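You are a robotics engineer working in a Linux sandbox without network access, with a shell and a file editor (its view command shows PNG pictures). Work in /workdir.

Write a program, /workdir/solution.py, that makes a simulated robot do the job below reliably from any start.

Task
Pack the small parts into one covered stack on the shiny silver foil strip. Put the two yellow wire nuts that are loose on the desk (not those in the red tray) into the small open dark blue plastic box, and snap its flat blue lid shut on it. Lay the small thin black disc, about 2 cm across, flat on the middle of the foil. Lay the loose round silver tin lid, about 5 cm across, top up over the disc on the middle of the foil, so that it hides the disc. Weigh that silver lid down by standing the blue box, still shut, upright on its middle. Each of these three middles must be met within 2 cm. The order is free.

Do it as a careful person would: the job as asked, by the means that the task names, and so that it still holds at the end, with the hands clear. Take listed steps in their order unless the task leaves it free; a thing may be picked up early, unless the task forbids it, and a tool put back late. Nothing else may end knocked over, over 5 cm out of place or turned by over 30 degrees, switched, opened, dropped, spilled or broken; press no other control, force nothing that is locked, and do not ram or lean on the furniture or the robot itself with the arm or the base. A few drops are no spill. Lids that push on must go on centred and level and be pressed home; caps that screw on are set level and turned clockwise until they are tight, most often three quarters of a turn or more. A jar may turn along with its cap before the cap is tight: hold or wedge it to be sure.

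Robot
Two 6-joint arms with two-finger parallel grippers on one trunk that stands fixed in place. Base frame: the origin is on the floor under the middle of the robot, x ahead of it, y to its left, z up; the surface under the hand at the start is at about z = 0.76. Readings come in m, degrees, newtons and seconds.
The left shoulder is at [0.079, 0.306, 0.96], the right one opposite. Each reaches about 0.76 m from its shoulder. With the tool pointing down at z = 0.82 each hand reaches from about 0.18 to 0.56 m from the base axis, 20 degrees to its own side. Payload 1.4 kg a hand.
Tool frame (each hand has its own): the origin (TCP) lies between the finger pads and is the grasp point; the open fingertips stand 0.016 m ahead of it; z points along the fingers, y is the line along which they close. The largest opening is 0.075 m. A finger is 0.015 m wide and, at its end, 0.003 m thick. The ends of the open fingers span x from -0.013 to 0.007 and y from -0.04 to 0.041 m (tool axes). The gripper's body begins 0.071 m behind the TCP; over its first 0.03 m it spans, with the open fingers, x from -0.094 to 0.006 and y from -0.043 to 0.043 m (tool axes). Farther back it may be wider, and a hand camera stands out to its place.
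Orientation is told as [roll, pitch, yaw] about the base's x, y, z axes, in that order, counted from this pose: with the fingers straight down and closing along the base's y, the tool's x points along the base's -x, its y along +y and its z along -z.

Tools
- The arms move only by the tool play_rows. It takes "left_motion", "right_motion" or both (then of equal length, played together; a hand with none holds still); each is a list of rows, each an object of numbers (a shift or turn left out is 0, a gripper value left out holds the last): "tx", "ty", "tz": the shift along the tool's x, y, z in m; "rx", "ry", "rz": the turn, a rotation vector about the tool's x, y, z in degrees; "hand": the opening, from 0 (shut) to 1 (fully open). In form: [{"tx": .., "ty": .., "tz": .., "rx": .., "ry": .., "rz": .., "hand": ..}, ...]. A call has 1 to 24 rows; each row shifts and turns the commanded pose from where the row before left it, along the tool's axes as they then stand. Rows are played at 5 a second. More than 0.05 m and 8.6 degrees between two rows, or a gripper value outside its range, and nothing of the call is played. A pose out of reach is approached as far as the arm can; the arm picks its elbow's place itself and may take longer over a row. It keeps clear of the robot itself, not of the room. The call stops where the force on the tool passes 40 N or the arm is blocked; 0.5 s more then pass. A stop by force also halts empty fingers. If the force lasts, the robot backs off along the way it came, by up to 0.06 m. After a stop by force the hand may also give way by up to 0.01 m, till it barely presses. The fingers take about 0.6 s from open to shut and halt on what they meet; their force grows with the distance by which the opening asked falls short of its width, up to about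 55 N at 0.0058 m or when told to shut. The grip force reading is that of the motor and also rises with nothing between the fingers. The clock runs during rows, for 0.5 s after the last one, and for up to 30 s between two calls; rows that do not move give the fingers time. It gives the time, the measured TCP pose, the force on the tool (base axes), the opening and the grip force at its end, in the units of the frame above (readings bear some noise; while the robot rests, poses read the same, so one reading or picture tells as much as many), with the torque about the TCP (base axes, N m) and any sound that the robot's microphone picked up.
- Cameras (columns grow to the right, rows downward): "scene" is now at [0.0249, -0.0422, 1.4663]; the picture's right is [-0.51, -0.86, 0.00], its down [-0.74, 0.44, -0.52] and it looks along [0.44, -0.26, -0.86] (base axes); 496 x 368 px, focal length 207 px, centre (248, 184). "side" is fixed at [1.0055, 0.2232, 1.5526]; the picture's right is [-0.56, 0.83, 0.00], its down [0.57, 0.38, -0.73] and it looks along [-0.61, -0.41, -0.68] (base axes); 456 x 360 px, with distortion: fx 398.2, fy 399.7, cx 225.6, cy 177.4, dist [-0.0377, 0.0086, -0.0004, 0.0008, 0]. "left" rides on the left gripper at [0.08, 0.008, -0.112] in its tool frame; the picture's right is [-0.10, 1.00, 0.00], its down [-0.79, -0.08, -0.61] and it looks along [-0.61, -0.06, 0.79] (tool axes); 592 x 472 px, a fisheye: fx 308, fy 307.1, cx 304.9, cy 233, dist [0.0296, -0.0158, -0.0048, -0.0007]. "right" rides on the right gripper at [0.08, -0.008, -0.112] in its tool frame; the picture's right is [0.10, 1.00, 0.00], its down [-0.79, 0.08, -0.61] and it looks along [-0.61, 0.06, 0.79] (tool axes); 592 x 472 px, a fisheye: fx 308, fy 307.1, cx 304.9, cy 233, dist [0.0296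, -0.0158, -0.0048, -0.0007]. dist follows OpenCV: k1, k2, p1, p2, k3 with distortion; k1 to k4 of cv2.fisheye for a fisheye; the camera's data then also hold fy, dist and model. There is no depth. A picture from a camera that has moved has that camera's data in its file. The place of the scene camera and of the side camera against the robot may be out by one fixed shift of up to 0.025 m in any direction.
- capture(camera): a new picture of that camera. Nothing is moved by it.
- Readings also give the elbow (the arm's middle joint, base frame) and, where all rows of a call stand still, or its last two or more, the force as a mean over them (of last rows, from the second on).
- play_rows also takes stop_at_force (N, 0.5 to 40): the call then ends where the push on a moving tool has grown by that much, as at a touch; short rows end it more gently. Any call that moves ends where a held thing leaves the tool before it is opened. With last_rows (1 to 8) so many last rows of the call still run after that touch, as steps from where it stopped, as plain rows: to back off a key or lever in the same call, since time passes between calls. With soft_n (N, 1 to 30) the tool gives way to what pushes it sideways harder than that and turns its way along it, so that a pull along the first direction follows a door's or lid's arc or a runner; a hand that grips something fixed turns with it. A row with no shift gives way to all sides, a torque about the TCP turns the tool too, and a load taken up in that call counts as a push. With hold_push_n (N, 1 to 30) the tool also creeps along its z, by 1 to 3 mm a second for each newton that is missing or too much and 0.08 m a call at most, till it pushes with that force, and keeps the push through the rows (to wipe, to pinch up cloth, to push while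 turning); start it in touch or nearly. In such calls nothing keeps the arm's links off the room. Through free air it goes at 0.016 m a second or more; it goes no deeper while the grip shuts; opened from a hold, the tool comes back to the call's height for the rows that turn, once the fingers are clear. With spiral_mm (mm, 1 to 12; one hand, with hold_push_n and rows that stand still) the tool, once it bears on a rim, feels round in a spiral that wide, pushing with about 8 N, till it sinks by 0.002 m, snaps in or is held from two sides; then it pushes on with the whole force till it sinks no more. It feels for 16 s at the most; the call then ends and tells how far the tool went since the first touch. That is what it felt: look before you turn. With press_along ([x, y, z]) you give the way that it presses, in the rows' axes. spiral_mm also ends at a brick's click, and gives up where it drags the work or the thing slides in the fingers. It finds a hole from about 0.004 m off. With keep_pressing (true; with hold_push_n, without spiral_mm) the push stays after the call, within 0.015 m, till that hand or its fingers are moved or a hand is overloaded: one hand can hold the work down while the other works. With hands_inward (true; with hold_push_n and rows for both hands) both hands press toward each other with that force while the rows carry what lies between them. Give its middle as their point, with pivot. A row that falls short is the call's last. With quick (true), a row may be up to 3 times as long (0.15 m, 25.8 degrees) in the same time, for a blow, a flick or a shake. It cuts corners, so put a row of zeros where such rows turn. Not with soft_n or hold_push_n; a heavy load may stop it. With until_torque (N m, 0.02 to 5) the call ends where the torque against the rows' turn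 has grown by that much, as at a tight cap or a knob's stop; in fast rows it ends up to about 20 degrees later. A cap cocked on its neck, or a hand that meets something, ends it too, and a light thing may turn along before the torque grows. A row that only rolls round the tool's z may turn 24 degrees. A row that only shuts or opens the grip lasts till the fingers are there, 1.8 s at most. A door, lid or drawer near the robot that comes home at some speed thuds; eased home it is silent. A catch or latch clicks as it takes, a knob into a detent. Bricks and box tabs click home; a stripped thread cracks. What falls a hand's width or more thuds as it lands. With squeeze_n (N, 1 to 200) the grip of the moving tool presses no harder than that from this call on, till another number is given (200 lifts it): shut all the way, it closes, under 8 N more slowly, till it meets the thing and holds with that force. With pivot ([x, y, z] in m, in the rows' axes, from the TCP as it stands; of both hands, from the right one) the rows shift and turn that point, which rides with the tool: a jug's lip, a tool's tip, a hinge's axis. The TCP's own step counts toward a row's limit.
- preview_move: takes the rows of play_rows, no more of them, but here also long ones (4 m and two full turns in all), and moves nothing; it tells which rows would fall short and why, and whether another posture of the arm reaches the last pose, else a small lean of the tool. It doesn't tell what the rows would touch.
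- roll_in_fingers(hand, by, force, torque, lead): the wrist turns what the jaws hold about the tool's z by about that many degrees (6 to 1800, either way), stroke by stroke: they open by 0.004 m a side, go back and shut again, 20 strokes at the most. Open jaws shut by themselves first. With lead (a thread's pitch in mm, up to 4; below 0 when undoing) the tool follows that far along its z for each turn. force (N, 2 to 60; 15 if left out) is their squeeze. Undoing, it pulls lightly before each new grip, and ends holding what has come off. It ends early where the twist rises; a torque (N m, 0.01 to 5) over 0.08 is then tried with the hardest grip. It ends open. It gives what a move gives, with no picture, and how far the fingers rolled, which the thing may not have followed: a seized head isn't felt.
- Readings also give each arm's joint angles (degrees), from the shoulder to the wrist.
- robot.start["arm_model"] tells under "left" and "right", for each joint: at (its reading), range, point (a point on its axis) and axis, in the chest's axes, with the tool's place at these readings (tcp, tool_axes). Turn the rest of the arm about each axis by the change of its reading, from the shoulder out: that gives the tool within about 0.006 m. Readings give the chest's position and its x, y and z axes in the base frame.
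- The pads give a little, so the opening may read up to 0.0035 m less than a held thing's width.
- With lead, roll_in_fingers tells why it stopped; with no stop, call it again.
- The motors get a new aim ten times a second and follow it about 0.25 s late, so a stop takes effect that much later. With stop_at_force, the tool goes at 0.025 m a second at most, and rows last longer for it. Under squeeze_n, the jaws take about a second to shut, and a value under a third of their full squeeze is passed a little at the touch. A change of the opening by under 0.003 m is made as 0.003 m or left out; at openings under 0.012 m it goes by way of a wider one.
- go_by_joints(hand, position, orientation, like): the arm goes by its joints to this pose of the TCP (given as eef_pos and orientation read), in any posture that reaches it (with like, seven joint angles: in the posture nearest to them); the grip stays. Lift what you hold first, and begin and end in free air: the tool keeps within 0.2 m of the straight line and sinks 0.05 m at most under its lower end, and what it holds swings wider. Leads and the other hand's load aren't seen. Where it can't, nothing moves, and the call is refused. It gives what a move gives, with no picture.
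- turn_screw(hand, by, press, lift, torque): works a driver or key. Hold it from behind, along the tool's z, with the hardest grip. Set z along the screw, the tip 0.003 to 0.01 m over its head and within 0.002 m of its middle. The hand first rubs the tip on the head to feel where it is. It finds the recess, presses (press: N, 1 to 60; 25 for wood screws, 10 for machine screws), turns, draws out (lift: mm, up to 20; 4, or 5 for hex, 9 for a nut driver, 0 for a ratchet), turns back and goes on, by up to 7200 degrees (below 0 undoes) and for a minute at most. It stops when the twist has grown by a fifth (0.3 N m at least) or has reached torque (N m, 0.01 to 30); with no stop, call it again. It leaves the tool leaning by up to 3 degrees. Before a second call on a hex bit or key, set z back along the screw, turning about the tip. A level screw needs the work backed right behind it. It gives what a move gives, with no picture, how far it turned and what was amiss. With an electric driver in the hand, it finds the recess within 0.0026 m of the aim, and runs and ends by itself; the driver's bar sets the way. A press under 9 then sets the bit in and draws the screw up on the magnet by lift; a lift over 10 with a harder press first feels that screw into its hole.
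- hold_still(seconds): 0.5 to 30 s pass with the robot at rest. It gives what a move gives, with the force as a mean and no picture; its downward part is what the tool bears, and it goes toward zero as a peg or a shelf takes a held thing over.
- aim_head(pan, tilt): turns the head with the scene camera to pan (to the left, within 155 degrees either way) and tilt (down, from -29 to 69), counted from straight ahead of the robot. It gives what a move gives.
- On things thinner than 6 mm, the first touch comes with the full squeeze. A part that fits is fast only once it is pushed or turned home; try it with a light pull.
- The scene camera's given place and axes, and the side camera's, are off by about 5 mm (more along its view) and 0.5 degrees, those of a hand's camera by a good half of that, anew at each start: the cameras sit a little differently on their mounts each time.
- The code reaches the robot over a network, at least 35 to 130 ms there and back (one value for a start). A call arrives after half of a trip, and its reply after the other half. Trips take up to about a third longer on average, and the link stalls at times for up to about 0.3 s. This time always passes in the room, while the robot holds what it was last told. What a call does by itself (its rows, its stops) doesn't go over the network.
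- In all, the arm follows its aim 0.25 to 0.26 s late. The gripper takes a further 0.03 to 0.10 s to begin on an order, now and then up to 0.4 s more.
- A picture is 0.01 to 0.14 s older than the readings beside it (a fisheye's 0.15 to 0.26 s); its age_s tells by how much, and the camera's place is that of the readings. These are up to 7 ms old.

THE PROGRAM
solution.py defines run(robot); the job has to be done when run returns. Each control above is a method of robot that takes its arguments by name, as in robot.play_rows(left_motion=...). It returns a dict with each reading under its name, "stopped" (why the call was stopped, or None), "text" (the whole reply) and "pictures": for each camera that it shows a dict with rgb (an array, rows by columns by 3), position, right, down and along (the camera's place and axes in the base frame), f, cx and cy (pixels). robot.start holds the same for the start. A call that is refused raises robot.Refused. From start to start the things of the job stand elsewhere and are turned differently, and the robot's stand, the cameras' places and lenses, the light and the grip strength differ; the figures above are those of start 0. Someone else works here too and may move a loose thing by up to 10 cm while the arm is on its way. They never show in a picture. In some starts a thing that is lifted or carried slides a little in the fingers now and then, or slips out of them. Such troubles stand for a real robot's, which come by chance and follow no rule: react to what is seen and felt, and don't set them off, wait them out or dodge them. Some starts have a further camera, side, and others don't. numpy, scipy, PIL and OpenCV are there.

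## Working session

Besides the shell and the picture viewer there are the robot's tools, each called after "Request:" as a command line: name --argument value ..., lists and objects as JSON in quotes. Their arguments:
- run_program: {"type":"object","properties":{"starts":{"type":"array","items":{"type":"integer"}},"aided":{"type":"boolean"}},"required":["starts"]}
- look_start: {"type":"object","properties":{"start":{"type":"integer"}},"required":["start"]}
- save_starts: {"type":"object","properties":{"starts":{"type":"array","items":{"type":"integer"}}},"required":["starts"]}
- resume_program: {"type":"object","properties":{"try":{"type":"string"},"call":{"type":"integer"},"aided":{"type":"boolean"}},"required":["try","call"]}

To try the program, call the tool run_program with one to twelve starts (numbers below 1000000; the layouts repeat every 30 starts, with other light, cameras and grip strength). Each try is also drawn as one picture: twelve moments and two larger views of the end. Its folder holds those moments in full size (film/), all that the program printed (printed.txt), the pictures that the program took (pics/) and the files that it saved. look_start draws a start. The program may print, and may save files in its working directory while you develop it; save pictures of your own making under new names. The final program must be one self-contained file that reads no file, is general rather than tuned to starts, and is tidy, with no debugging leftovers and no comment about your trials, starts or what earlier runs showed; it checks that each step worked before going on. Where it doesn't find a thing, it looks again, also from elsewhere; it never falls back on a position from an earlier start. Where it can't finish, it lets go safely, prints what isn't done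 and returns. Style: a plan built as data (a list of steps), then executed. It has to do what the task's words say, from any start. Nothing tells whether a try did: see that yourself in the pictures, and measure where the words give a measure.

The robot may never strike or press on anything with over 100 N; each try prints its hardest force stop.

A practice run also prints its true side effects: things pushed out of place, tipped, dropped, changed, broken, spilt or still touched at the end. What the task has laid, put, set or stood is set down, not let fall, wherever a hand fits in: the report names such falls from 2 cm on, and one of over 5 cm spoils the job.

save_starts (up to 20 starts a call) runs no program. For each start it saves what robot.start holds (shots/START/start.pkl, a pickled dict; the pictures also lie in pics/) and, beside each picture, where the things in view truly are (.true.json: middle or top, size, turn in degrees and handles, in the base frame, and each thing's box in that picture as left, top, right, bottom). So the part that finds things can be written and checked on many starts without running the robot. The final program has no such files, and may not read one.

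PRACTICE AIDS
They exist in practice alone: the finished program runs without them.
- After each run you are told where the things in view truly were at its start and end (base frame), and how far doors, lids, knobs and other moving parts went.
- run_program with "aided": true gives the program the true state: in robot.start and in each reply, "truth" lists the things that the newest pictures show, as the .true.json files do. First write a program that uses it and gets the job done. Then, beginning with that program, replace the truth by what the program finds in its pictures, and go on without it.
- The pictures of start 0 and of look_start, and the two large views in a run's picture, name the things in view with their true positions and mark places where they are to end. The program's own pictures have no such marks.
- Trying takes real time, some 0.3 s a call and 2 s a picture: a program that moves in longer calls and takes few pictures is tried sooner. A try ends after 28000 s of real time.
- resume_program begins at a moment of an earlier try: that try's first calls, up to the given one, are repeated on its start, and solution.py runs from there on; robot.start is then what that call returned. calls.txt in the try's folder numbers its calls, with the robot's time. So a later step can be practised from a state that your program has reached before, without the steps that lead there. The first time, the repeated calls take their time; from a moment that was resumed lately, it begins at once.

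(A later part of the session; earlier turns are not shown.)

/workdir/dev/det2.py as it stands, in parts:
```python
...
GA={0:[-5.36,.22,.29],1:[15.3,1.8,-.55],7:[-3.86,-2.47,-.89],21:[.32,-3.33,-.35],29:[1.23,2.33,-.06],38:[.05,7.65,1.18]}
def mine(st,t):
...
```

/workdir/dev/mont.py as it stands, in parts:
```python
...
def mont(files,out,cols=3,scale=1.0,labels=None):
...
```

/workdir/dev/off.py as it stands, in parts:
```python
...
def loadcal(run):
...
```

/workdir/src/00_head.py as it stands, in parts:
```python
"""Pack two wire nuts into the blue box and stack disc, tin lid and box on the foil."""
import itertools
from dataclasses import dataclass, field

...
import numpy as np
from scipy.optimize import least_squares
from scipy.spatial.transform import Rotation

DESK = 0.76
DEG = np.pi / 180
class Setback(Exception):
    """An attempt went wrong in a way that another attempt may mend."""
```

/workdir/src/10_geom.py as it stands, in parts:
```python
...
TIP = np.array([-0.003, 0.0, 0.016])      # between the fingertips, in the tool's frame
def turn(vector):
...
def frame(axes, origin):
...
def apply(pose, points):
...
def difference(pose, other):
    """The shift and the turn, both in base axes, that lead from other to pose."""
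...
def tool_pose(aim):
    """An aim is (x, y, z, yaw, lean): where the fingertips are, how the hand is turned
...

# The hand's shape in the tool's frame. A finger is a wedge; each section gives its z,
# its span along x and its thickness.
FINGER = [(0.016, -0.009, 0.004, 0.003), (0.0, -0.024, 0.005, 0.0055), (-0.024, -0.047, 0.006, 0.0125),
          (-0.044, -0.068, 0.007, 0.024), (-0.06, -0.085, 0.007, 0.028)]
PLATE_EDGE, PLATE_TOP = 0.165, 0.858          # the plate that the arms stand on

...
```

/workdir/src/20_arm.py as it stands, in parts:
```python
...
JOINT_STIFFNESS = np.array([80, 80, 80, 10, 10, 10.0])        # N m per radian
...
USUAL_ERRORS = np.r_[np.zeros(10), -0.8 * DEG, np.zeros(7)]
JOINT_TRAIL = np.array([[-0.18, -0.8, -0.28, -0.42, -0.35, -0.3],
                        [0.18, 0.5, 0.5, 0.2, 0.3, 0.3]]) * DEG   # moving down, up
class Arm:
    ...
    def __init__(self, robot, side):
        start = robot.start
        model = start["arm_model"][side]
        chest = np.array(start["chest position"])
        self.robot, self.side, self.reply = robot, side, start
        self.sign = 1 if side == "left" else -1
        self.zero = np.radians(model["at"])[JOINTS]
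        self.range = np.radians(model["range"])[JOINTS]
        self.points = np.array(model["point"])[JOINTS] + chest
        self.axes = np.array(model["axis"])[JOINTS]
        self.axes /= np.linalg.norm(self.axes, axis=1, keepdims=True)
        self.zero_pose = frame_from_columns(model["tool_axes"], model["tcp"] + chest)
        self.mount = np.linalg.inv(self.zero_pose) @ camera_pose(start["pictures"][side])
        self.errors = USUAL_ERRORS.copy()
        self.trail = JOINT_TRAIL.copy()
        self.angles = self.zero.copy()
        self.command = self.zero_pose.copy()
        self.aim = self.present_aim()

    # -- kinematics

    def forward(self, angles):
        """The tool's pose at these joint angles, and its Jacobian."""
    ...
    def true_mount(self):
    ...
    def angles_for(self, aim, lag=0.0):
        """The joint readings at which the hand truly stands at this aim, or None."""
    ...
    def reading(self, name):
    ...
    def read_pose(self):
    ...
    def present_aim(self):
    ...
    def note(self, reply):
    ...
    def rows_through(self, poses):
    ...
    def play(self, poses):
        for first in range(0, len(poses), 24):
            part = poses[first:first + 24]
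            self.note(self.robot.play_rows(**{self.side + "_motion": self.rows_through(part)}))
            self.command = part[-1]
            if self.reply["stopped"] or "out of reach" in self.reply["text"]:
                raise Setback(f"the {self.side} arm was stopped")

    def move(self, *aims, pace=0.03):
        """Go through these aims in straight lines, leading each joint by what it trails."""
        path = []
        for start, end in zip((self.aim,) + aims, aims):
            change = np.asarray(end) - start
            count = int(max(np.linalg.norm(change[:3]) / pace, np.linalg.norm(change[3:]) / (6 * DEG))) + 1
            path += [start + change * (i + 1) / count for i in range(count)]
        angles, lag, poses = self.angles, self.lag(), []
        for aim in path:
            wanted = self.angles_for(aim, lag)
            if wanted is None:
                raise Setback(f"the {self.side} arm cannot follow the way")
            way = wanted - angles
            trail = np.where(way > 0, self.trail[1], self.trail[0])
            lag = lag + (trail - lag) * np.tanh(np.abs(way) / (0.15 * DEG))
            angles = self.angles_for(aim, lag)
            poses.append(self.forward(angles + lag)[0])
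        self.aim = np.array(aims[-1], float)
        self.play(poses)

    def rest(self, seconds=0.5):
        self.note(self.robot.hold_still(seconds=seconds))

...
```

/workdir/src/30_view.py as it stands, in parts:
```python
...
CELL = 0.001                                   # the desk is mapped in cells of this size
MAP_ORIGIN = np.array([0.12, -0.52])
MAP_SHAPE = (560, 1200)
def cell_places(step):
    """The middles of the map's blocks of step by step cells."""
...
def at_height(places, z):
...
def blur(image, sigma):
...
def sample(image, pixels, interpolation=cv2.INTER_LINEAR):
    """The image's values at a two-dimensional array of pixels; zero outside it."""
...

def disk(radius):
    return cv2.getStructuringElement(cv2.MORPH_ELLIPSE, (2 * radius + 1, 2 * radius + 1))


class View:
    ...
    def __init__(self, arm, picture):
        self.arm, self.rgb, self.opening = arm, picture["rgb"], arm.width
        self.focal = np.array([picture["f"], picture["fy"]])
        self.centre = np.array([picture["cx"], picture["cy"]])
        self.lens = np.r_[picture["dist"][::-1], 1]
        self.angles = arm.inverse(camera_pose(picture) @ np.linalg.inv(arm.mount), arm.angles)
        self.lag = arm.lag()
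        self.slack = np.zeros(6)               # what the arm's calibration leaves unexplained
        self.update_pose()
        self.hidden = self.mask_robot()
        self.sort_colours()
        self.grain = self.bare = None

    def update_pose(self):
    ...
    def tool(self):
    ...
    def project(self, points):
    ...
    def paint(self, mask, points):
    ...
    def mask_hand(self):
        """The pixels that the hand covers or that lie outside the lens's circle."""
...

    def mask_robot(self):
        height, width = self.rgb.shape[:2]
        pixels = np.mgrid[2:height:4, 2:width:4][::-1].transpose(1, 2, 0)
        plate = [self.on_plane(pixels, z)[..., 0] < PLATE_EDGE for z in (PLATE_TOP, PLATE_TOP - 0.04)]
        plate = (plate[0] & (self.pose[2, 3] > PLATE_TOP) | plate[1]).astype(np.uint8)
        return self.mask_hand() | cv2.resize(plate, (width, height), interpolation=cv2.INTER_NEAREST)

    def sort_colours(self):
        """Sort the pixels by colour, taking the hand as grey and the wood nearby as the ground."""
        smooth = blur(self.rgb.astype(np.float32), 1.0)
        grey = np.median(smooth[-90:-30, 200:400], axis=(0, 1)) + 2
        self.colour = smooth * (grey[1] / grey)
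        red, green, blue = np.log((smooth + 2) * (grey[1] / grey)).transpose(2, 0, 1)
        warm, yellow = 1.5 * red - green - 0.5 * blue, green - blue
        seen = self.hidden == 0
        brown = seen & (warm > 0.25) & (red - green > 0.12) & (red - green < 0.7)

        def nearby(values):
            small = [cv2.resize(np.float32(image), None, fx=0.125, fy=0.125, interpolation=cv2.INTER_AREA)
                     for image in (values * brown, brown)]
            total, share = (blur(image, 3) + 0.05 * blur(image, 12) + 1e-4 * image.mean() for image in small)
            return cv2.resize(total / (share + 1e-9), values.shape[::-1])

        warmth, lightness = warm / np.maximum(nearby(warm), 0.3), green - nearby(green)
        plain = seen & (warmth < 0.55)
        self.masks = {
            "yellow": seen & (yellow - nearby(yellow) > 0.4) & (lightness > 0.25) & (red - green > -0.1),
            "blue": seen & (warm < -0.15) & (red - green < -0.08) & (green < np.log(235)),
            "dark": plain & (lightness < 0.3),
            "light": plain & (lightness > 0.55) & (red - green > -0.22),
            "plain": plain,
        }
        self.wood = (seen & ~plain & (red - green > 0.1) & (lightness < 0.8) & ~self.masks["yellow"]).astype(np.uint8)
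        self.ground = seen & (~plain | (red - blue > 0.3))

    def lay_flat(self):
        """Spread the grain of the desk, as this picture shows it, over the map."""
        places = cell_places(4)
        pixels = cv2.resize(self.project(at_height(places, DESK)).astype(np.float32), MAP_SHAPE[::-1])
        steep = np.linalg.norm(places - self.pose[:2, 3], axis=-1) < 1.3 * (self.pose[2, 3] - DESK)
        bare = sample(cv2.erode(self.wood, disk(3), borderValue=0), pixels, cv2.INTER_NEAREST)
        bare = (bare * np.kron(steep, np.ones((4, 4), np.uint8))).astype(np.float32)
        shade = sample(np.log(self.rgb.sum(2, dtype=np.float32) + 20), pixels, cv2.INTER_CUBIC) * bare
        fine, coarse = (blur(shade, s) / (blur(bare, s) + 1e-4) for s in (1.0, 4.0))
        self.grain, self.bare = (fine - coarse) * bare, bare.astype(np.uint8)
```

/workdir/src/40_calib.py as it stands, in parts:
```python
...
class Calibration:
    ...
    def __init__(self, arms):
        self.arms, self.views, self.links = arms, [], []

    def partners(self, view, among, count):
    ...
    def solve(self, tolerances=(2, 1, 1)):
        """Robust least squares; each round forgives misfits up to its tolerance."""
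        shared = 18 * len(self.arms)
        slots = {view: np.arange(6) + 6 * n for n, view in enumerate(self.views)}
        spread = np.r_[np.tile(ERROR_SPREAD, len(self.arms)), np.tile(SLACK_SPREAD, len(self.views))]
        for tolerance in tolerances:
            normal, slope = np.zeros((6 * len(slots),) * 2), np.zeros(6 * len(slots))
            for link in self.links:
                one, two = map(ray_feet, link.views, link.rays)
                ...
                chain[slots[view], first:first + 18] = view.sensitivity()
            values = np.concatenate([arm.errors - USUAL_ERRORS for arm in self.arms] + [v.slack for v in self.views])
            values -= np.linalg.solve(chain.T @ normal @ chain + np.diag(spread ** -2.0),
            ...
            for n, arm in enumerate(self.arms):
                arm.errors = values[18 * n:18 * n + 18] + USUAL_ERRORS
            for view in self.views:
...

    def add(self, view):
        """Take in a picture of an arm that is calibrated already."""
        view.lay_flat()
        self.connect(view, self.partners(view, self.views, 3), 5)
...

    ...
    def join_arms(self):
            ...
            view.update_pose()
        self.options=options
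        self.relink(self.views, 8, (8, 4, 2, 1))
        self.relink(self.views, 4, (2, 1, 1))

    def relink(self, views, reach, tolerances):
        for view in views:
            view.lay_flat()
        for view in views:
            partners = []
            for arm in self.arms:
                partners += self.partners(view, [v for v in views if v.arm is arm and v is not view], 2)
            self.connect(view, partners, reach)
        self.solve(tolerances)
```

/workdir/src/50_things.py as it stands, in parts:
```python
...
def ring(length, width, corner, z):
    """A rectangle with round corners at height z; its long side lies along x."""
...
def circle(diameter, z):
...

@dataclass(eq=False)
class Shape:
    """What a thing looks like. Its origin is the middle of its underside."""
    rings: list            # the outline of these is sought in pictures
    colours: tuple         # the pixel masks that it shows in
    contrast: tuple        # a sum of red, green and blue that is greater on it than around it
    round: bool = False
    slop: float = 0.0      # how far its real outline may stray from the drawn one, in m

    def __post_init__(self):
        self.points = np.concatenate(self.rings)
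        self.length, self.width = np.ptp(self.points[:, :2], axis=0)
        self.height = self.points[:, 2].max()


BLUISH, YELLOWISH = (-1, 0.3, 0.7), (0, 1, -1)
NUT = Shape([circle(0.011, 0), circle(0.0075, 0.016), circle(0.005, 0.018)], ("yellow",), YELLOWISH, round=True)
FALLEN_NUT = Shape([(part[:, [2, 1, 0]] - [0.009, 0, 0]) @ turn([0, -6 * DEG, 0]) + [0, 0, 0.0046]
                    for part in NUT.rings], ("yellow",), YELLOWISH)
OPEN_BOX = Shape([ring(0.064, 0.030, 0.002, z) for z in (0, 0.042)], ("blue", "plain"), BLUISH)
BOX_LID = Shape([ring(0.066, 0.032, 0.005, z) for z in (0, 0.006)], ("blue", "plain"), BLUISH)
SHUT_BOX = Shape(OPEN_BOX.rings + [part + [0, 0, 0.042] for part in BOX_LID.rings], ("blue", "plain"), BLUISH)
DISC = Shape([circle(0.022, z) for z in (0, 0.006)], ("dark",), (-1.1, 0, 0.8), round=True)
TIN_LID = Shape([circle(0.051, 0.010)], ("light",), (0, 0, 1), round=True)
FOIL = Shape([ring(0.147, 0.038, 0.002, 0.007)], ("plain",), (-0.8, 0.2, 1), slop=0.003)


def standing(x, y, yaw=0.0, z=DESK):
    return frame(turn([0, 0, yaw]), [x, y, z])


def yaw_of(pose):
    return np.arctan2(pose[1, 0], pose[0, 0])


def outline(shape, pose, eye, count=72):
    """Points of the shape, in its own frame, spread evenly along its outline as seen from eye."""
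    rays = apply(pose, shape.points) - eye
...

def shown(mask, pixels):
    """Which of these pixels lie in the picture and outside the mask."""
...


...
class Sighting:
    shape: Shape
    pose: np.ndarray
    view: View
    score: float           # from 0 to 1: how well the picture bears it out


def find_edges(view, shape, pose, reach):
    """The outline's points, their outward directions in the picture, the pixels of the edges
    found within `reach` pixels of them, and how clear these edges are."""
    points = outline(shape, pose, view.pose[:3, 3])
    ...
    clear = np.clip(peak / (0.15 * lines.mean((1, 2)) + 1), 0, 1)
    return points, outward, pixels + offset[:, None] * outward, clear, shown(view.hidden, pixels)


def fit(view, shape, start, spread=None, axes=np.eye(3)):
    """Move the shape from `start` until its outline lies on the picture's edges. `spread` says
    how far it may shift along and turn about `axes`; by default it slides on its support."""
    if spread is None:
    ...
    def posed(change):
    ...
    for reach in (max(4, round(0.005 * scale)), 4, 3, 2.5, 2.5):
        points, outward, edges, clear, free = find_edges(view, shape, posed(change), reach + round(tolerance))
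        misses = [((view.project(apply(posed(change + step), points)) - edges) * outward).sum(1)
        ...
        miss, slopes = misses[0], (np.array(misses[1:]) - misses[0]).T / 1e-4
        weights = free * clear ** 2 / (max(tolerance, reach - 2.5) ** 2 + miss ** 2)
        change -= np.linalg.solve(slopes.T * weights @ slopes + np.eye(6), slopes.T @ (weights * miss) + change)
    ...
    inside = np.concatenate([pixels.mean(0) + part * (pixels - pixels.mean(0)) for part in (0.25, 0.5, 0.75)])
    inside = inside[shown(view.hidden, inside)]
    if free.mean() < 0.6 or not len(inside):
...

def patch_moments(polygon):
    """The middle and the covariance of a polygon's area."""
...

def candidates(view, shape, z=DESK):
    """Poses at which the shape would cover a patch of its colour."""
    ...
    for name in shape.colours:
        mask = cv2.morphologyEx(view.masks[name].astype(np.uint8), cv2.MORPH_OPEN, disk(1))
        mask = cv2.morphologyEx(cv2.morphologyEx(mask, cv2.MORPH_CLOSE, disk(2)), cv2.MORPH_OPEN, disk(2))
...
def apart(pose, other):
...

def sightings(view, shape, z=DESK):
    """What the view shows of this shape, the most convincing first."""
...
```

```bash
cd /workdir; cp -r src dev/src_v1; python3 - <<'E'
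import re
def sub(f,a,b,n=1):
    s=open(f).read(); assert s.count(a)>=1,(f,a); open(f,'w').write(s.replace(a,b) if n==0 else s.replace(a,b,n))
sub('src/00_head.py','import itertools\nfrom dataclasses import dataclass, field','import copy\nimport itertools\nfrom dataclasses import dataclass')
sub('src/00_head.py','from scipy.optimize import least_squares\n','')
sub('src/10_geom.py','PLATE_EDGE, PLATE_TOP = 0.165, 0.858          # the plate that the arms stand on','PLATE_EDGE, PLATE_TOP = 0.16, 0.858       # the plate that the arms stand on')
sub('src/10_geom.py','''# The hand's shape in the tool's frame.''','''def raised(aim, height):
    return aim + [0, 0, height, 0, 0]


# The hand's shape in the tool's frame.''')
s=open('src/10_geom.py').read().rstrip('\n')+'''


def finger_points(opening, step):
    """Points on both fingers, `step` apart along them."""
    table = np.array(FINGER)[::-1]
    z = np.arange(TIP[2], table[0, 0], -step)
    back, front, thick = (np.interp(z, table[:, 0], column) for column in table.T[1:])
    return np.concatenate([np.c_[back + part * (front - back), side * (opening / 2 + out * thick), z]
                           for side in (-1, 1) for out in (0, 1) for part in np.linspace(0, 1, 5)])


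def hand_points(opening):
    """Points on the fingers and on the undersides of the gripper's body and its camera."""
    body = np.mgrid[-0.094:0.006:11j, -0.045:0.045:10j, -0.071:-0.071:1j]
    camera = np.mgrid[0.01:0.1:10j, -0.03:0.03:7j, -0.088:-0.088:1j]
    return np.concatenate([finger_points(opening, 0.004), body.reshape(3, -1).T, camera.reshape(3, -1).T])

'''
open('src/10_geom.py','w').write(s)

# arm
f='src/20_arm.py'
sub(f,'''        self.errors = USUAL_ERRORS.copy()
        self.trail = JOINT_TRAIL.copy()
''','''        self.expected_errors = USUAL_ERRORS.copy()
        self.errors = USUAL_ERRORS.copy()
''')
sub(f,'np.where(way > 0, self.trail[1], self.trail[0])','np.where(way > 0, JOINT_TRAIL[1], JOINT_TRAIL[0])')
sub(f,'''    def rest(self''','''    def settle(self, aim, tolerance):
        """Nudge the joints past their friction until the fingertips stand this near the aim."""
        self.aim = aim
        for _ in range(6):
            if np.linalg.norm((aim - self.present_aim())[:3]) < tolerance:
                return
            lag = self.lag()
            way = self.angles_for(aim, lag) - self.angles
            lead = np.where(way > 0, np.maximum(lag, 0.8 * JOINT_TRAIL[1]), np.minimum(lag, 0.8 * JOINT_TRAIL[0]))
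            lag = np.where(np.abs(way) > 0.02 * DEG, lead, lag)
            self.play([self.forward(self.angles_for(aim, lag) + lag)[0]] * 2)

    def push_down(self, force):
        """Press straight down with this force, by winding up the soft joints."""
        wound = self.angles - self.forward(self.angles)[1][2] * force / JOINT_STIFFNESS
        before = self.angles + self.lag()
        self.play([self.forward(before + (wound - before) * part)[0] for part in (0.25, 0.5, 0.75, 1)])

    def may_reach(self, aim):
        """Ask the robot whether it would come down to this aim without meeting itself."""
        aims = raised(self.aim, 0.05), raised(aim, 0.12), aim
        angles = [self.angles_for(each) for each in aims]
        poses = [self.forward(each)[0] for each in angles if each is not None]
        reply = self.robot.preview_move(**{self.side + "_motion": self.rows_through(poses)})
        return "fall short" not in reply["text"]

    def regain_command(self):
        """After a stop the commanded pose is unknown: rise a little and set it anew."""
        self.command = self.read_pose()
        poses = [frame(np.eye(3), [0, 0, height]) @ self.command for height in (0.01, 0.025, 0.04)]
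        self.note(self.robot.play_rows(**{self.side + "_motion": self.rows_through(poses)}))
        self.command = self.read_pose()
        self.note(self.robot.go_by_joints(hand=self.side, position=self.reading("eef_pos"),
                                          orientation=self.reading("orientation"),
                                          like=self.reading("joint angles")))
        self.aim, self.astray = self.present_aim(), False

    def rest(self''')
sub(f,'''                raise Setback(f"the {self.side} arm was stopped")''','''                self.astray = True
                raise Setback(f"the {self.side} arm was stopped: {self.reply['stopped'] or 'out of reach'}")''')
sub(f,'''        self.aim = self.present_aim()

''','''        self.aim = self.present_aim()
        self.astray = False

''')

# view
f='src/30_view.py'
sub(f,'''        self.hidden = self.mask_robot()
        self.sort_colours()''','''        self.mask_robot()
        self.sort_colours()''')
sub(f,'''    def mask_robot(self):
''','''    def mask_robot(self):
        """Mark as hidden what the hand and the plate cover."""
''')
sub(f,'return self.mask_hand() | cv2.resize(plate','self.hidden = self.mask_hand() | cv2.resize(plate')
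sub(f,'''    def sort_colours(self):''','''    def foreseen(self, aim):
        """The view that this camera would have from another aim, without its picture."""
        view = copy.copy(self)
        view.pose, view.opening = tool_pose(aim) @ self.arm.true_mount(), self.arm.width
        view.mask_robot()
        return view

    def sort_colours(self):''')
s=open(f).read()
a=s.index('        seen = self.hidden == 0'); b=s.index('    def lay_flat')
s=s[:a]+'''        brown = (self.hidden == 0) & (warm > 0.25) & (red - green > 0.12) & (red - green < 0.7)

        def nearby(values):
            small = [cv2.resize(np.float32(image), None, fx=0.125, fy=0.125, interpolation=cv2.INTER_AREA)
                     for image in (values * brown, brown)]
            total, share = (blur(image, 3) + 0.05 * blur(image, 12) + 1e-4 * image.mean() for image in small)
            return cv2.resize(total / (share + 1e-9), values.shape[::-1])

        lightness = green - nearby(green)
        plain = warm / np.maximum(nearby(warm), 0.3) < 0.55
        yellow = (yellow - nearby(yellow) > 0.4) & (lightness > 0.25) & (red - green > -0.1)
        masks = {
            "yellow": yellow,
            "blue": (warm < -0.15) & (red - green < -0.08) & (green < np.log(235)),
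            "dark": plain & (lightness < 0.3),
            "light": plain & (lightness > 0.55) & (red - green > -0.22),
            "plain": plain,
            "wood": ~plain & ~yellow & (red - green > 0.1) & (red - green < 0.9) & (lightness < 0.8),
            "ground": ~plain | (red - blue > 0.3),
        }
        self.masks = {name: mask.astype(np.uint8) for name, mask in masks.items()}

    def showing(self, colour):
        return self.masks[colour] & (1 - self.hidden)

    def plate_edge(self):
        """Where the ground begins to show past the plate, in a picture taken from over its edge."""
        places = np.mgrid[0.11:0.21:0.001, -0.08:0.08:0.004].transpose(1, 2, 0) + [0, self.pose[1, 3]]
        ground = sample(self.masks["ground"], self.project(at_height(places, PLATE_TOP)), cv2.INTER_NEAREST)
        return places[np.cumsum(ground.mean(1) - 0.35).argmin(), 0, 0]

'''+s[b:]
s=s.replace('cv2.erode(self.wood,','cv2.erode(self.showing("wood"),')
s=s.replace('''def disk(radius):''','''def marked(mask, pixels):
    """Which of these pixels the mask marks; none outside the picture."""
    return sample(mask, pixels[None], cv2.INTER_NEAREST)[0] > 0


def disk(radius):''')
open(f,'w').write(s)

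# calibration
f='src/40_calib.py'
sub(f,'        self.options=options\n','')
sub(f,'arm.errors - USUAL_ERRORS for','arm.errors - arm.expected_errors for')
sub(f,'18 * n + 18] + USUAL_ERRORS','18 * n + 18] + arm.expected_errors')
sub(f,'''        self.arms, self.views, self.links = arms, [], []
''','''        self.arms, self.views, self.links, self.later = arms, [], [], []
''')
sub(f,'''        """Take in a picture of an arm that is calibrated already."""
''','''        """Take in a picture of an arm that is calibrated already; the last twelve are kept."""
        self.later.append(view)
        if len(self.later) > 12:
            oldest = self.later.pop(0)
            self.views.remove(oldest)
            self.links = [link for link in self.links if oldest not in link.views]
''')
sub(f,'''        self.relink(self.views, 8, (8, 4, 2, 1))
        self.relink(self.views, 4, (2, 1, 1))
''','''        self.relink(self.views, 8, (8, 4, 2, 1))

    def anchor_to_plate(self):
        """Shift the whole map so that the plate's edge lies where it is known to be."""
        shift = PLATE_EDGE - min(self.views, key=lambda view: view.pose[0, 3]).plate_edge()
        for arm in self.arms:
            arm.errors[6] += shift
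            arm.expected_errors[6] += shift
        for view in self.views:
            view.update_pose()
            view.mask_robot()
        self.relink(self.views, 4, (2, 1, 1))

    def proven_desk(self):
        """The places whose grain several pairs of pictures have shown to lie on the desk."""
        cells = []
        for link in self.links:
            one, two = map(ray_feet, link.views, link.rays)
            cells.append(np.round(one[np.linalg.norm(one - two, axis=1) < 0.001] / 0.02))
        cells, counts = np.unique(np.concatenate(cells), axis=0, return_counts=True)
        return 0.02 * cells[counts >= 3]
''')

# things
f='src/50_things.py'
s=open(f).read()
a=s.index('@dataclass(eq=False)\nclass Shape'); b=s.index('def standing')
s=s[:a]+'''@dataclass(eq=False)
class Shape:
    """What a thing looks like and how it is held. Its origin is the middle of its underside."""
    size: tuple            # length, width and height
    rings: list            # the outline of these is sought in pictures
    colours: tuple         # the pixel masks that it shows in
    contrast: tuple        # a sum of red, green and blue that is greater on it than around it
    round: bool = False
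    slop: float = 0.0      # how far its real outline may stray from the drawn one
    grip: float = 0.0      # how high above its underside the fingertips take it
    squeeze: float = 15.0  # newtons

    def __post_init__(self):
        self.length, self.width, self.height = self.size
        self.points = np.concatenate(self.rings)
        corner = self.width / 2 if self.round else 0.003
        self.solid = np.concatenate([ring(self.length, self.width, corner, z) for z in (0, self.height)])


BLUISH, YELLOWISH = (-1, 0.3, 0.7), (0, 1, -1)
NUT_RINGS = [circle(0.011, 0.001), circle(0.0075, 0.0165), circle(0.004, 0.0185)]
BOX_RINGS = [ring(0.0606, 0.0266, 0.004, 0), ring(0.0638, 0.0298, 0.0045, 0.03), ring(0.0638, 0.0298, 0.0045, 0.0423)]
NUT = Shape((0.011, 0.011, 0.018), NUT_RINGS, ("yellow",), YELLOWISH, round=True, grip=0.009, squeeze=10)
FALLEN_NUT = Shape((0.018, 0.011, 0.011),
                   [(part[:, [2, 1, 0]] - [0.0095, 0, 0]) @ turn([0, -6 * DEG, 0]) + [0, 0, 0.0046] for part in NUT_RINGS],
                   ("yellow",), YELLOWISH, grip=0.0015, squeeze=10)
OPEN_BOX = Shape((0.064, 0.030, 0.042), BOX_RINGS, ("blue", "plain"), BLUISH, grip=0.022)
SHUT_BOX = Shape((0.066, 0.032, 0.048), BOX_RINGS + [ring(0.065, 0.031, 0.005, 0.046)], ("blue", "plain"), BLUISH,
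                 grip=0.024, squeeze=20)
BOX_LID = Shape((0.066, 0.032, 0.006), [ring(0.065, 0.031, 0.005, 0.004)], ("blue", "plain"), BLUISH, squeeze=20)
DISC = Shape((0.022, 0.022, 0.006), [circle(0.022, z) for z in (0, 0.006)], ("dark",), (-1.1, 0, 0.8),
             round=True, grip=0.0005)
TIN_LID = Shape((0.051, 0.051, 0.010), [circle(0.0482, 0.010)], ("light",), (0, 0, 1), round=True, grip=0.002)
FOIL = Shape((0.152, 0.044, 0.010), [ring(0.147, 0.038, 0.002, 0.007)], ("plain",), (-0.8, 0.2, 1), slop=0.003)


'''+s[b:]
a=s.index('def shown('); b=s.index('@dataclass(eq=False)\nclass Sighting')
s=s[:a]+s[b:]
s=s.replace('''    pose: np.ndarray
    view: View
''','''    pose: np.ndarray
''')
s=s.replace('''    """The outline's points, their outward directions in the picture, the pixels of the edges
    found within `reach` pixels of them, and how clear these edges are."""''','''    """The outline's points, their outward directions in the picture, the pixels of the edges
    found within `reach` pixels of them, and how clear these edges are."""''')
s=s.replace('return points, outward, pixels + offset[:, None] * outward, clear, shown(view.hidden, pixels)','return points, outward, pixels + offset[:, None] * outward, clear')
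s=s.replace('def fit(view, shape, start, spread=None, axes=np.eye(3)):','def fit(view, free, shape, start, spread=None, axes=np.eye(3)):')
s=s.replace('''    """Move the shape from `start` until its outline lies on the picture's edges. `spread` says
    how far it may shift along and turn about `axes`; by default it slides on its support."""''','''    """Move the shape from `start` until its outline lies on the picture's edges, where the mask
    `free` lets them show. `spread` says how far it may shift along and turn about `axes`; by
    default it slides on its support."""''')
s=s.replace('points, outward, edges, clear, free = find_edges(view, shape, posed(change), reach + round(tolerance))','points, outward, edges, clear = find_edges(view, shape, posed(change), reach + round(tolerance))\n        shown = marked(free, view.project(apply(posed(change), points)))')
s=s.replace('weights = free * clear','weights = shown * clear')
a=s.index('    inside = inside[shown('); b=s.index('def patch_moments')
s=s[:a]+'''    inside = inside[marked(free, inside)]
    if shown.mean() < 0.5 or not len(inside):
        return Sighting(shape, pose, 0.0)
    edged = (clear * np.exp(-0.5 * (miss / (tolerance + 0.6)) ** 2))[shown].mean()
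    filled = np.mean([marked(view.masks[name], inside).mean() for name in shape.colours])
    return Sighting(shape, pose, edged * filled)


'''+s[b:]
s=s.replace('def candidates(view, shape, z=DESK):','def candidates(view, shape, z):')
s=s.replace('view.masks[name].astype(np.uint8), cv2.MORPH_OPEN','view.showing(name), cv2.MORPH_OPEN')
s=s[:s.index('def sightings(')]
open(f,'w').write(s)
E
cat > src/60_scene.py <<'E'
# ---------------------------------------------------------------- the scene

CONVINCING = 0.55                              # the score from which a sighting is believed
RELIEF_STEP = 2                                # map cells to one cell of the height map
CLUTTER_LEVELS = [0.14, 0.11, 0.09, 0.07, 0.055, 0.045, 0.035, 0.025, 0.018, 0.012, 0.007, 0.003]


@dataclass(eq=False)
class Thing:
    name: str
    shapes: tuple                  # the ways in which it may lie
    shape: Shape = None
    pose: np.ndarray = None        # where it was last seen or left
    known: bool = False            # it has not been missed there since
    seen_in: View = None
    cover: "Thing" = None          # what it is inside of, under, or part of

    @property
    def place(self):
        return self.pose[:2, 3]

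    @property
    def top(self):
        return self.pose[2, 3] + (0.002 if self.shape is FOIL else self.shape.height)

    def solid(self):
        return apply(self.pose, self.shape.solid)

    def spans(self, pose):
        """Whether that pose's origin lies over or under this thing."""
        local = np.abs((np.linalg.inv(self.pose) @ pose)[:2, 3])
        return (local < [self.shape.length / 2, self.shape.width / 2]).all()


@dataclass(eq=False)
class Hold:
    """A thing between the fingers."""
    arm: Arm
    thing: Thing
    pose: np.ndarray               # in the tool's frame
    span: float                    # its width along the closing line

    def solid(self):
        return apply(self.pose, self.thing.shape.solid)

    def level_lean(self):
        """The lean of the hand at which the thing is level."""
        return np.arctan2(-self.pose[0, 2], -self.pose[2, 2])


def relief_cells(points):
    cells = np.round((points[..., :2] - MAP_ORIGIN) / (RELIEF_STEP * CELL)).astype(int)
    return np.clip(cells, 0, np.array(MAP_SHAPE) // RELIEF_STEP - 1)


class Relief:
    """The heights of everything on the desk, to keep the hand clear of."""

    def __init__(self, clutter, things):
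        heights = clutter.copy()
        for thing in things:
            footprint = np.zeros_like(heights)
            corners = cv2.convexHull(relief_cells(thing.solid())[:, ::-1].astype(np.int32))
            cv2.fillConvexPoly(footprint, corners, thing.solid()[:, 2].max() - DESK)
            heights = np.maximum(heights, footprint)
        self.heights, self.grown = heights, {}

    def depth(self, points, margin):
        """How deep these points reach into the relief, with all in it grown sideways by the margin."""
        if margin not in self.grown:
            self.grown[margin] = cv2.dilate(self.heights, disk(round(margin / (RELIEF_STEP * CELL))))
        return (DESK + self.grown[margin][tuple(relief_cells(points).T)] - points[:, 2]).max()

    def crowding(self, points):
        """A cost for standing close to things."""
        near, loose, wide = (max(self.depth(points, margin), 0) / 0.003 for margin in (0.002, 0.006, 0.014))
        return 10 * near + 4 * min(loose, 1) + min(wide, 1)


class Scene:
    """What is known of the things on the desk."""

    def __init__(self, things):
        self.things, self.hold, self.clutter = things, None, None

    def exposed(self, *but):
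        held = self.hold and self.hold.thing
        return [thing for thing in self.things if thing.known and not thing.cover and thing not in (held, *but)]

    def relief(self, *but):
        return Relief(self.clutter, self.exposed(*but))

    def free_pixels(self, view, thing, top):
        """Where a thing with its top at this height is hidden neither by the robot nor by taller things."""
        hidden = np.zeros_like(view.hidden)
        for other in self.exposed(thing):
            if other.top > top:
                view.paint(hidden, other.solid())
        if self.hold and self.hold.arm is view.arm and self.hold.thing is not thing:
            view.paint(hidden, apply(view.tool(), self.hold.solid()))
        return 1 - (view.hidden | cv2.dilate(hidden, disk(3)))

    def in_sight(self, view, thing):
        """The share of the thing's outline that this view should show well."""
        eye = view.pose[:3, 3]
        if np.linalg.norm(thing.place - eye[:2]) > 1.5 * (eye[2] - DESK):
            return 0.0
        pixels = view.project(apply(thing.pose, outline(thing.shape, thing.pose, eye)))
        return marked(self.free_pixels(view, thing, thing.top), pixels).mean()

    def refit(self, view, thing, shape, pose, spread=None):
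        top = Thing(thing.name, (), shape, pose).top
        return fit(view, self.free_pixels(view, thing, top), shape, pose, spread)

    def support(self, thing, shape, pose):
        """The height at which a thing of this shape would come to rest there."""
        under = [other.top for other in self.exposed(thing)
                 if other.spans(pose) and other.shape.length > shape.width / 2]
        return DESK if shape is FOIL else max([DESK] + under)

    def plausible(self, view, thing, sighting):
        """A thing of the job rests on another one or has bare wood around it."""
        shape, pose = sighting.shape, sighting.pose
        support = self.support(thing, shape, pose)
        if abs(support - pose[2, 3]) > 0.004:
            return False
        if thing.pose is not None and self.clutter[tuple(relief_cells(pose[:3, 3]))] > 0.01:
            return False
        around = view.project(apply(pose, ring(shape.length + 0.02, shape.width + 0.02, 0.01, 0)))
        return support > DESK or marked(view.masks["wood"], around).mean() > 0.3

    def search(self, thing, views, shapes, needed):
        """Find the thing where at least `needed` of these views show it, and most of them agree."""
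        levels = [DESK]
        if thing.pose is not None:
            levels += [other.top for other in self.exposed(thing)
                       if other.top > DESK + 0.004 and apart(other.pose, thing.pose) < 0.1]
        options = []
        for shape, level, view in itertools.product(shapes, levels, views):
            for pose in candidates(view, shape, level):
                sighting = self.refit(view, thing, shape, pose)
                if sighting.score > 0.4 and self.plausible(view, thing, sighting):
                    options.append(sighting)
        tried, best = [], Sighting(None, None, CONVINCING)
        for option in sorted(options, key=lambda option: -option.score):
            if not any(option.shape is other.shape and np.abs(difference(option.pose, other.pose)[:3]).max() < 0.004
                       for other in tried):
                tried.append(option)
                best = max(best, self.poll(thing, option, views, needed), key=lambda sighting: sighting.score)
        if best.shape:
            thing.shape, thing.pose, thing.known = best.shape, best.pose, True
        return thing.known

    def poll(self, thing, option, views, needed):
        """The sighting, judged and refined by all the views that should show it."""
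        trial = Thing(thing.name, (), option.shape, option.pose)
        votes = [self.refit(view, thing, option.shape, option.pose) for view in views
                 if self.in_sight(view, trial) > 0.7]
        agreeing = [vote for vote in votes if apart(vote.pose, option.pose) < 0.003 + 2 * option.shape.slop]
        if len(agreeing) < needed:
            return Sighting(option.shape, option.pose, 0.0)
        shift = np.median([difference(vote.pose, option.pose) for vote in agreeing], axis=0)
        pose = frame(turn(shift[3:]) @ option.pose[:3, :3], option.pose[:3, 3] + shift[:3])
        return Sighting(option.shape, pose, sum(vote.score for vote in agreeing) / len(votes))

    def map_clutter(self, views):
        """Carve the height of all else on the desk: a place is free where two views see the ground through it."""
        size = tuple(side // RELIEF_STEP for side in MAP_SHAPE)
        through = []
        for view in views:
            mask = np.zeros_like(view.hidden)
            for thing in self.exposed():
                view.paint(mask, thing.solid())
            through.append((cv2.dilate(mask, disk(3)) | view.masks["ground"]) & (1 - view.hidden))
        self.clutter = np.full(size, CLUTTER_LEVELS[0], np.float32)
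        for level in CLUTTER_LEVELS[1:]:
            points = at_height(cell_places(8), DESK + level)
            votes = sum(sample(mask, cv2.resize(view.project(points).astype(np.float32), size[::-1]), cv2.INTER_NEAREST)
                        for view, mask in zip(views, through))
            self.clutter[votes >= 2] = level if level > CLUTTER_LEVELS[-1] else 0
        self.clutter[:relief_cells(np.array([PLATE_EDGE, 0]))[0] + 1] = PLATE_TOP - DESK

    def update(self, view):
        """Follow the things that a new picture shows, and notice those that are gone."""
        missed = []
        for thing in sorted(self.exposed(), key=lambda thing: -thing.top):
            share = self.in_sight(view, thing)
            if share > 0.55:
                sighting = self.refit(view, thing, thing.shape, thing.pose)
                if sighting.score > CONVINCING:
                    thing.pose, thing.seen_in = sighting.pose, view
                elif share > 0.8 and sighting.score < 0.3:
                    thing.known = False
                    missed.append(thing)
        for thing in missed:
            self.search(thing, [view], [thing.shape], 1)


E
./mk.sh
cat > dev/sc1.py <<'E'
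from off import *
from det2 import GA,mine
import matplotlib
N={'blue box':'blue pill box','box lid':'blue pill box lid','tin lid':'wide screw tin lid','disc':'lens cap','nut':'yellow wire nut','foil':'antistatic bag'}
ims=[]
for st in map(int,sys.argv[1:]):
    arms,V,T=loadcal(f'runs/010_start{st}');V=V[2:]
    for v in V: v.mask_robot()
    th=[Thing('blue box',(OPEN_BOX,)),Thing('box lid',(BOX_LID,)),Thing('tin lid',(TIN_LID,)),Thing('disc',(DISC,)),Thing('nut',(NUT,FALLEN_NUT)),Thing('nut',(NUT,FALLEN_NUT)),Thing('foil',(FOIL,))]
    S=Scene(th);op=S.poll;log=[]
    def poll(t,o,v,n):
        r=op(t,o,v,n);log.append((round(r.score,2),round(o.score,2),'F'*(o.shape is FALLEN_NUT),tuple(o.pose[:2,3].round(2))));return r
    S.poll=poll
    for t in th:
        t0=time.time();log.clear();S.search(t,V,t.shapes,2)
        e=min([(t.place-mine(st,x)[:2,3])*1e3 for x in T if x['name']==N[t.name]],key=np.linalg.norm) if t.known else None
        print(st,t.name,e,round(time.time()-t0,1),[(float(a),float(b),c,*map(float,d)) for a,b,c,d in sorted(log)[::-1][:4]])
    t0=time.time();S.map_clutter(V);print(time.time()-t0)
    h=S.relief().heights;im=cv2.applyColorMap((np.sqrt(h/0.14)*255).astype('uint8'),cv2.COLORMAP_TURBO)[::-1,::-1];ims.append(np.ascontiguousarray(im))
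mont(ims,'view/a.png',2,1.2,sys.argv[1:])
E
sed -i '/^import matplotlib/d' dev/sc1.py; cd /workdir; python3 dev/sc1.py 0 1 7 21 29 38
```

```text
1033 solution.py
0 blue box [-0.44 -0.25] 0.9 [(0.9, 0.96, '', 0.38, -0.16), (0.11, 0.5, '', 0.25, -0.2)]
0 box lid [-0.22  0.74] 0.8 [(0.9, 0.98, '', 0.24, -0.21), (0.41, 0.47, '', 0.37, -0.58)]
0 tin lid [-0.24  0.21] 0.5 [(0.98, 0.99, '', 0.3, -0.02), (0.36, 0.52, '', 0.25, -0.09), (0.25, 0.54, '', 0.48, 0.25), (0.22, 0.55, '', 0.53, -0.13)]
0 disc [-0.37 -0.07] 0.4 [(0.95, 0.99, '', 0.33, -0.08), (0.41, 0.51, '', 0.66, -0.13), (0.36, 0.65, '', 0.66, -0.01)]
0 nut [-0.25  0.38] 0.8 [(0.97, 0.99, '', 0.4, 0.07), (0.96, 0.99, '', 0.3, -0.13), (0.56, 0.97, 'F', 0.3, -0.13), (0.56, 0.92, 'F', 0.4, 0.07)]
0 nut [-0.33  0.06] 0.6 [(0.96, 0.99, '', 0.3, -0.13), (0.56, 0.97, 'F', 0.3, -0.13), (0.31, 0.66, 'F', 0.3, -0.13), (0.28, 0.97, 'F', 0.3, -0.12)]
0 foil [ 0.07 -0.8 ] 0.7 [(0.82, 0.93, '', 0.21, -0.12), (0.79, 0.67, '', 0.22, -0.13), (0.73, 0.57, '', 0.21, -0.14), (0.65, 0.59, '', 0.23, -0.11)]
0.18764114379882812
1 blue box [-0.8  -0.25] 0.9 [(0.88, 0.97, '', 0.29, 0.06), (0.04, 0.54, '', 0.3, -0.09)]
1 box lid [-0.28 -0.33] 0.9 [(0.93, 0.98, '', 0.31, -0.08), (0.24, 0.58, '', 0.56, -0.14), (0.0, 0.44, '', 0.66, -0.24), (0.0, 0.43, '', 0.62, 0.14)]
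1 tin lid [-0.75 -0.4 ] 0.4 [(0.97, 0.99, '', 0.2, 0.09), (0.33, 0.46, '', 0.22, -0.09), (0.17, 0.52, '', 0.46, 0.18), (0.14, 0.57, '', 0.45, 0.17)]
1 disc [-1.21 -0.56] 0.3 [(0.82, 0.99, '', 0.17, 0.21), (0.35, 0.51, '', 0.54, 0.27), (0.12, 0.44, '', 0.55, -0.15), (0.0, 0.55, '', 0.58, -0.52)]
1 nut [-1.82 -0.19] 0.6 [(0.91, 0.98, '', 0.28, 0.32), (0.89, 0.99, '', 0.33, 0.01), (0.62, 0.98, 'F', 0.28, 0.32), (0.5, 0.91, 'F', 0.33, 0.01)]
1 nut [-0.69 -0.13] 0.5 [(0.89, 0.99, '', 0.33, 0.01), (0.5, 0.91, 'F', 0.33, 0.01), (0.48, 0.92, 'F', 0.33, 0.01)]
1 foil [-0.11  0.06] 0.6 [(0.86, 0.94, '', 0.22, -0.04), (0.52, 0.57, '', 0.56, -0.11), (0.44, 0.73, '', 0.22, -0.06), (0.44, 0.68, '', 0.56, -0.12)]
0.16724348068237305
7 blue box [-0.2  -0.17] 1.0 [(0.91, 0.96, '', 0.32, -0.16), (0.12, 0.59, '', 0.32, -0.16), (0.0, 0.52, '', 0.24, -0.29)]
7 box lid [-0.09  0.6 ] 1.0 [(0.88, 0.97, '', 0.25, -0.28), (0.1, 0.49, '', 0.25, -0.16), (0.08, 0.45, '', 0.25, -0.15)]
7 tin lid [-0.42  0.41] 0.6 [(0.98, 0.99, '', 0.29, -0.09), (0.33, 0.52, '', 0.54, -0.2), (0.3, 0.56, '', 0.25, -0.15), (0.18, 0.56, '', 0.53, -0.2)]
7 disc [-0.57  0.38] 0.2 [(0.87, 0.98, '', 0.49, -0.12)]
7 nut [0.23 0.18] 0.8 [(0.97, 0.99, '', 0.44, 0.01), (0.95, 0.99, '', 0.37, -0.08), (0.55, 0.97, 'F', 0.37, -0.09), (0.42, 0.99, 'F', 0.45, 0.02)]
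7 nut [-0.81 -0.14] 0.6 [(0.95, 0.99, '', 0.37, -0.08), (0.55, 0.97, 'F', 0.37, -0.09), (0.36, 0.76, 'F', 0.37, -0.08), (0.3, 0.96, 'F', 0.37, -0.08)]
7 foil [ 0.02 -1.82] 0.7 [(0.77, 0.85, '', 0.22, -0.2), (0.62, 0.55, '', 0.2, -0.22), (0.52, 0.6, '', 0.41, -0.49), (0.47, 0.78, '', 0.67, -0.13)]
0.17284846305847168
21 blue box [-0.19 -0.37] 1.1 [(0.89, 0.96, '', 0.36, 0.14), (0.38, 0.52, '', 0.5, -0.48), (0.17, 0.43, '', 0.31, 0.02), (0.09, 0.4, '', 0.24, 0.08)]
21 box lid [-0.52 -0.72] 0.8 [(0.93, 0.97, '', 0.32, 0.02), (0.27, 0.59, '', 0.5, -0.48), (0.0, 0.62, '', 0.56, -0.29), (0.0, 0.44, '', 0.67, -0.14)]
21 tin lid [-0.24 -0.43] 0.3 [(0.96, 0.99, '', 0.22, 0.19), (0.39, 0.61, '', 0.55, -0.29), (0.26, 0.42, '', 0.46, 0.28), (0.15, 0.43, '', 0.47, 0.29)]
21 disc [-0.38 -0.21] 0.3 [(0.87, 0.97, '', 0.3, 0.23), (0.05, 0.53, '', 0.25, 0.08), (0.0, 0.62, '', 0.5, -0.51)]
21 nut [-0.26 -0.73] 0.3 [(0.97, 0.99, '', 0.34, 0.48), (0.97, 0.98, '', 0.34, 0.38), (0.91, 0.98, 'F', 0.34, 0.48), (0.68, 0.98, 'F', 0.34, 0.38)]
21 nut [-0.27 -0.53] 0.2 [(0.97, 0.99, '', 0.34, 0.48), (0.91, 0.98, 'F', 0.34, 0.48)]
21 foil [0.18 0.65] 0.7 [(0.86, 0.97, '', 0.23, 0.06), (0.62, 0.65, '', 0.54, -0.46), (0.53, 0.54, '', 0.57, -0.0), (0.52, 0.58, '', 0.51, -0.51)]
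0.16236186027526855
29 blue box [-0.15 -0.72] 0.9 [(0.89, 0.96, '', 0.31, -0.08), (0.18, 0.5, '', 0.32, -0.07), (0.07, 0.48, '', 0.24, -0.21), (0.0, 0.41, '', 0.23, -0.22)]
29 box lid [0.14 0.11] 0.8 [(0.92, 0.98, '', 0.24, -0.21), (0.0, 0.42, '', 0.24, -0.22)]
29 tin lid [-0.52 -0.14] 0.5 [(0.98, 0.99, '', 0.29, -0.02), (0.25, 0.42, '', 0.53, -0.14), (0.22, 0.47, '', 0.53, -0.13), (0.18, 0.43, '', 0.53, -0.14)]
29 disc [-0.27  0.47] 0.3 [(0.96, 0.99, '', 0.32, -0.16), (0.46, 0.48, '', 0.44, -0.43)]
29 nut [-0.55  0.41] 0.5 [(0.98, 0.99, '', 0.57, 0.05), (0.97, 0.99, '', 0.45, 0.01), (0.77, 0.96, 'F', 0.57, 0.05), (0.61, 0.96, 'F', 0.45, 0.01)]
29 nut [-0.66 -0.43] 0.4 [(0.97, 0.99, '', 0.45, 0.01), (0.61, 0.96, 'F', 0.45, 0.01), (0.6, 0.97, 'F', 0.45, 0.01), (0.28, 0.9, 'F', 0.45, 0.01)]
29 foil [-0.22 -2.09] 0.9 [(0.81, 0.89, '', 0.21, -0.12), (0.55, 0.54, '', 0.22, -0.11), (0.54, 0.54, '', 0.4, -0.42), (0.45, 0.68, '', 0.22, -0.12)]
0.13851213455200195
38 blue box [-0.53 -0.31] 0.9 [(0.83, 0.95, '', 0.32, -0.17), (0.11, 0.43, '', 0.23, -0.22), (0.0, 0.43, '', 0.24, -0.08)]
38 box lid [0.06 0.59] 0.8 [(0.88, 0.95, '', 0.24, -0.22), (0.0, 0.62, '', 0.24, -0.21)]
38 tin lid [-0.4   0.35] 0.4 [(0.93, 1.0, '', 0.29, -0.03), (0.19, 0.47, '', 0.52, -0.15), (0.14, 0.47, '', 0.52, -0.14), (0.12, 0.42, '', 0.53, -0.15)]
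38 disc [0.05 0.35] 0.3 [(0.9, 0.98, '', 0.36, 0.12)]
38 nut [-0.28  0.07] 0.9 [(0.96, 0.99, '', 0.38, -0.07), (0.94, 0.98, '', 0.32, -0.11), (0.6, 0.97, 'F', 0.32, -0.11), (0.51, 0.97, 'F', 0.38, -0.07)]
38 nut [-0.33  0.12] 0.6 [(0.94, 0.98, '', 0.32, -0.11), (0.6, 0.97, 'F', 0.32, -0.11), (0.48, 0.48, 'F', 0.31, -0.11), (0.28, 0.97, 'F', 0.32, -0.1)]
38 foil [ 0.1  -2.07] 0.6 [(0.85, 0.9, '', 0.21, -0.13), (0.83, 0.76, '', 0.21, -0.13), (0.7, 0.47, '', 0.21, -0.13), (0.54, 0.48, '', 0.39, -0.42)]
0.13355302810668945
```

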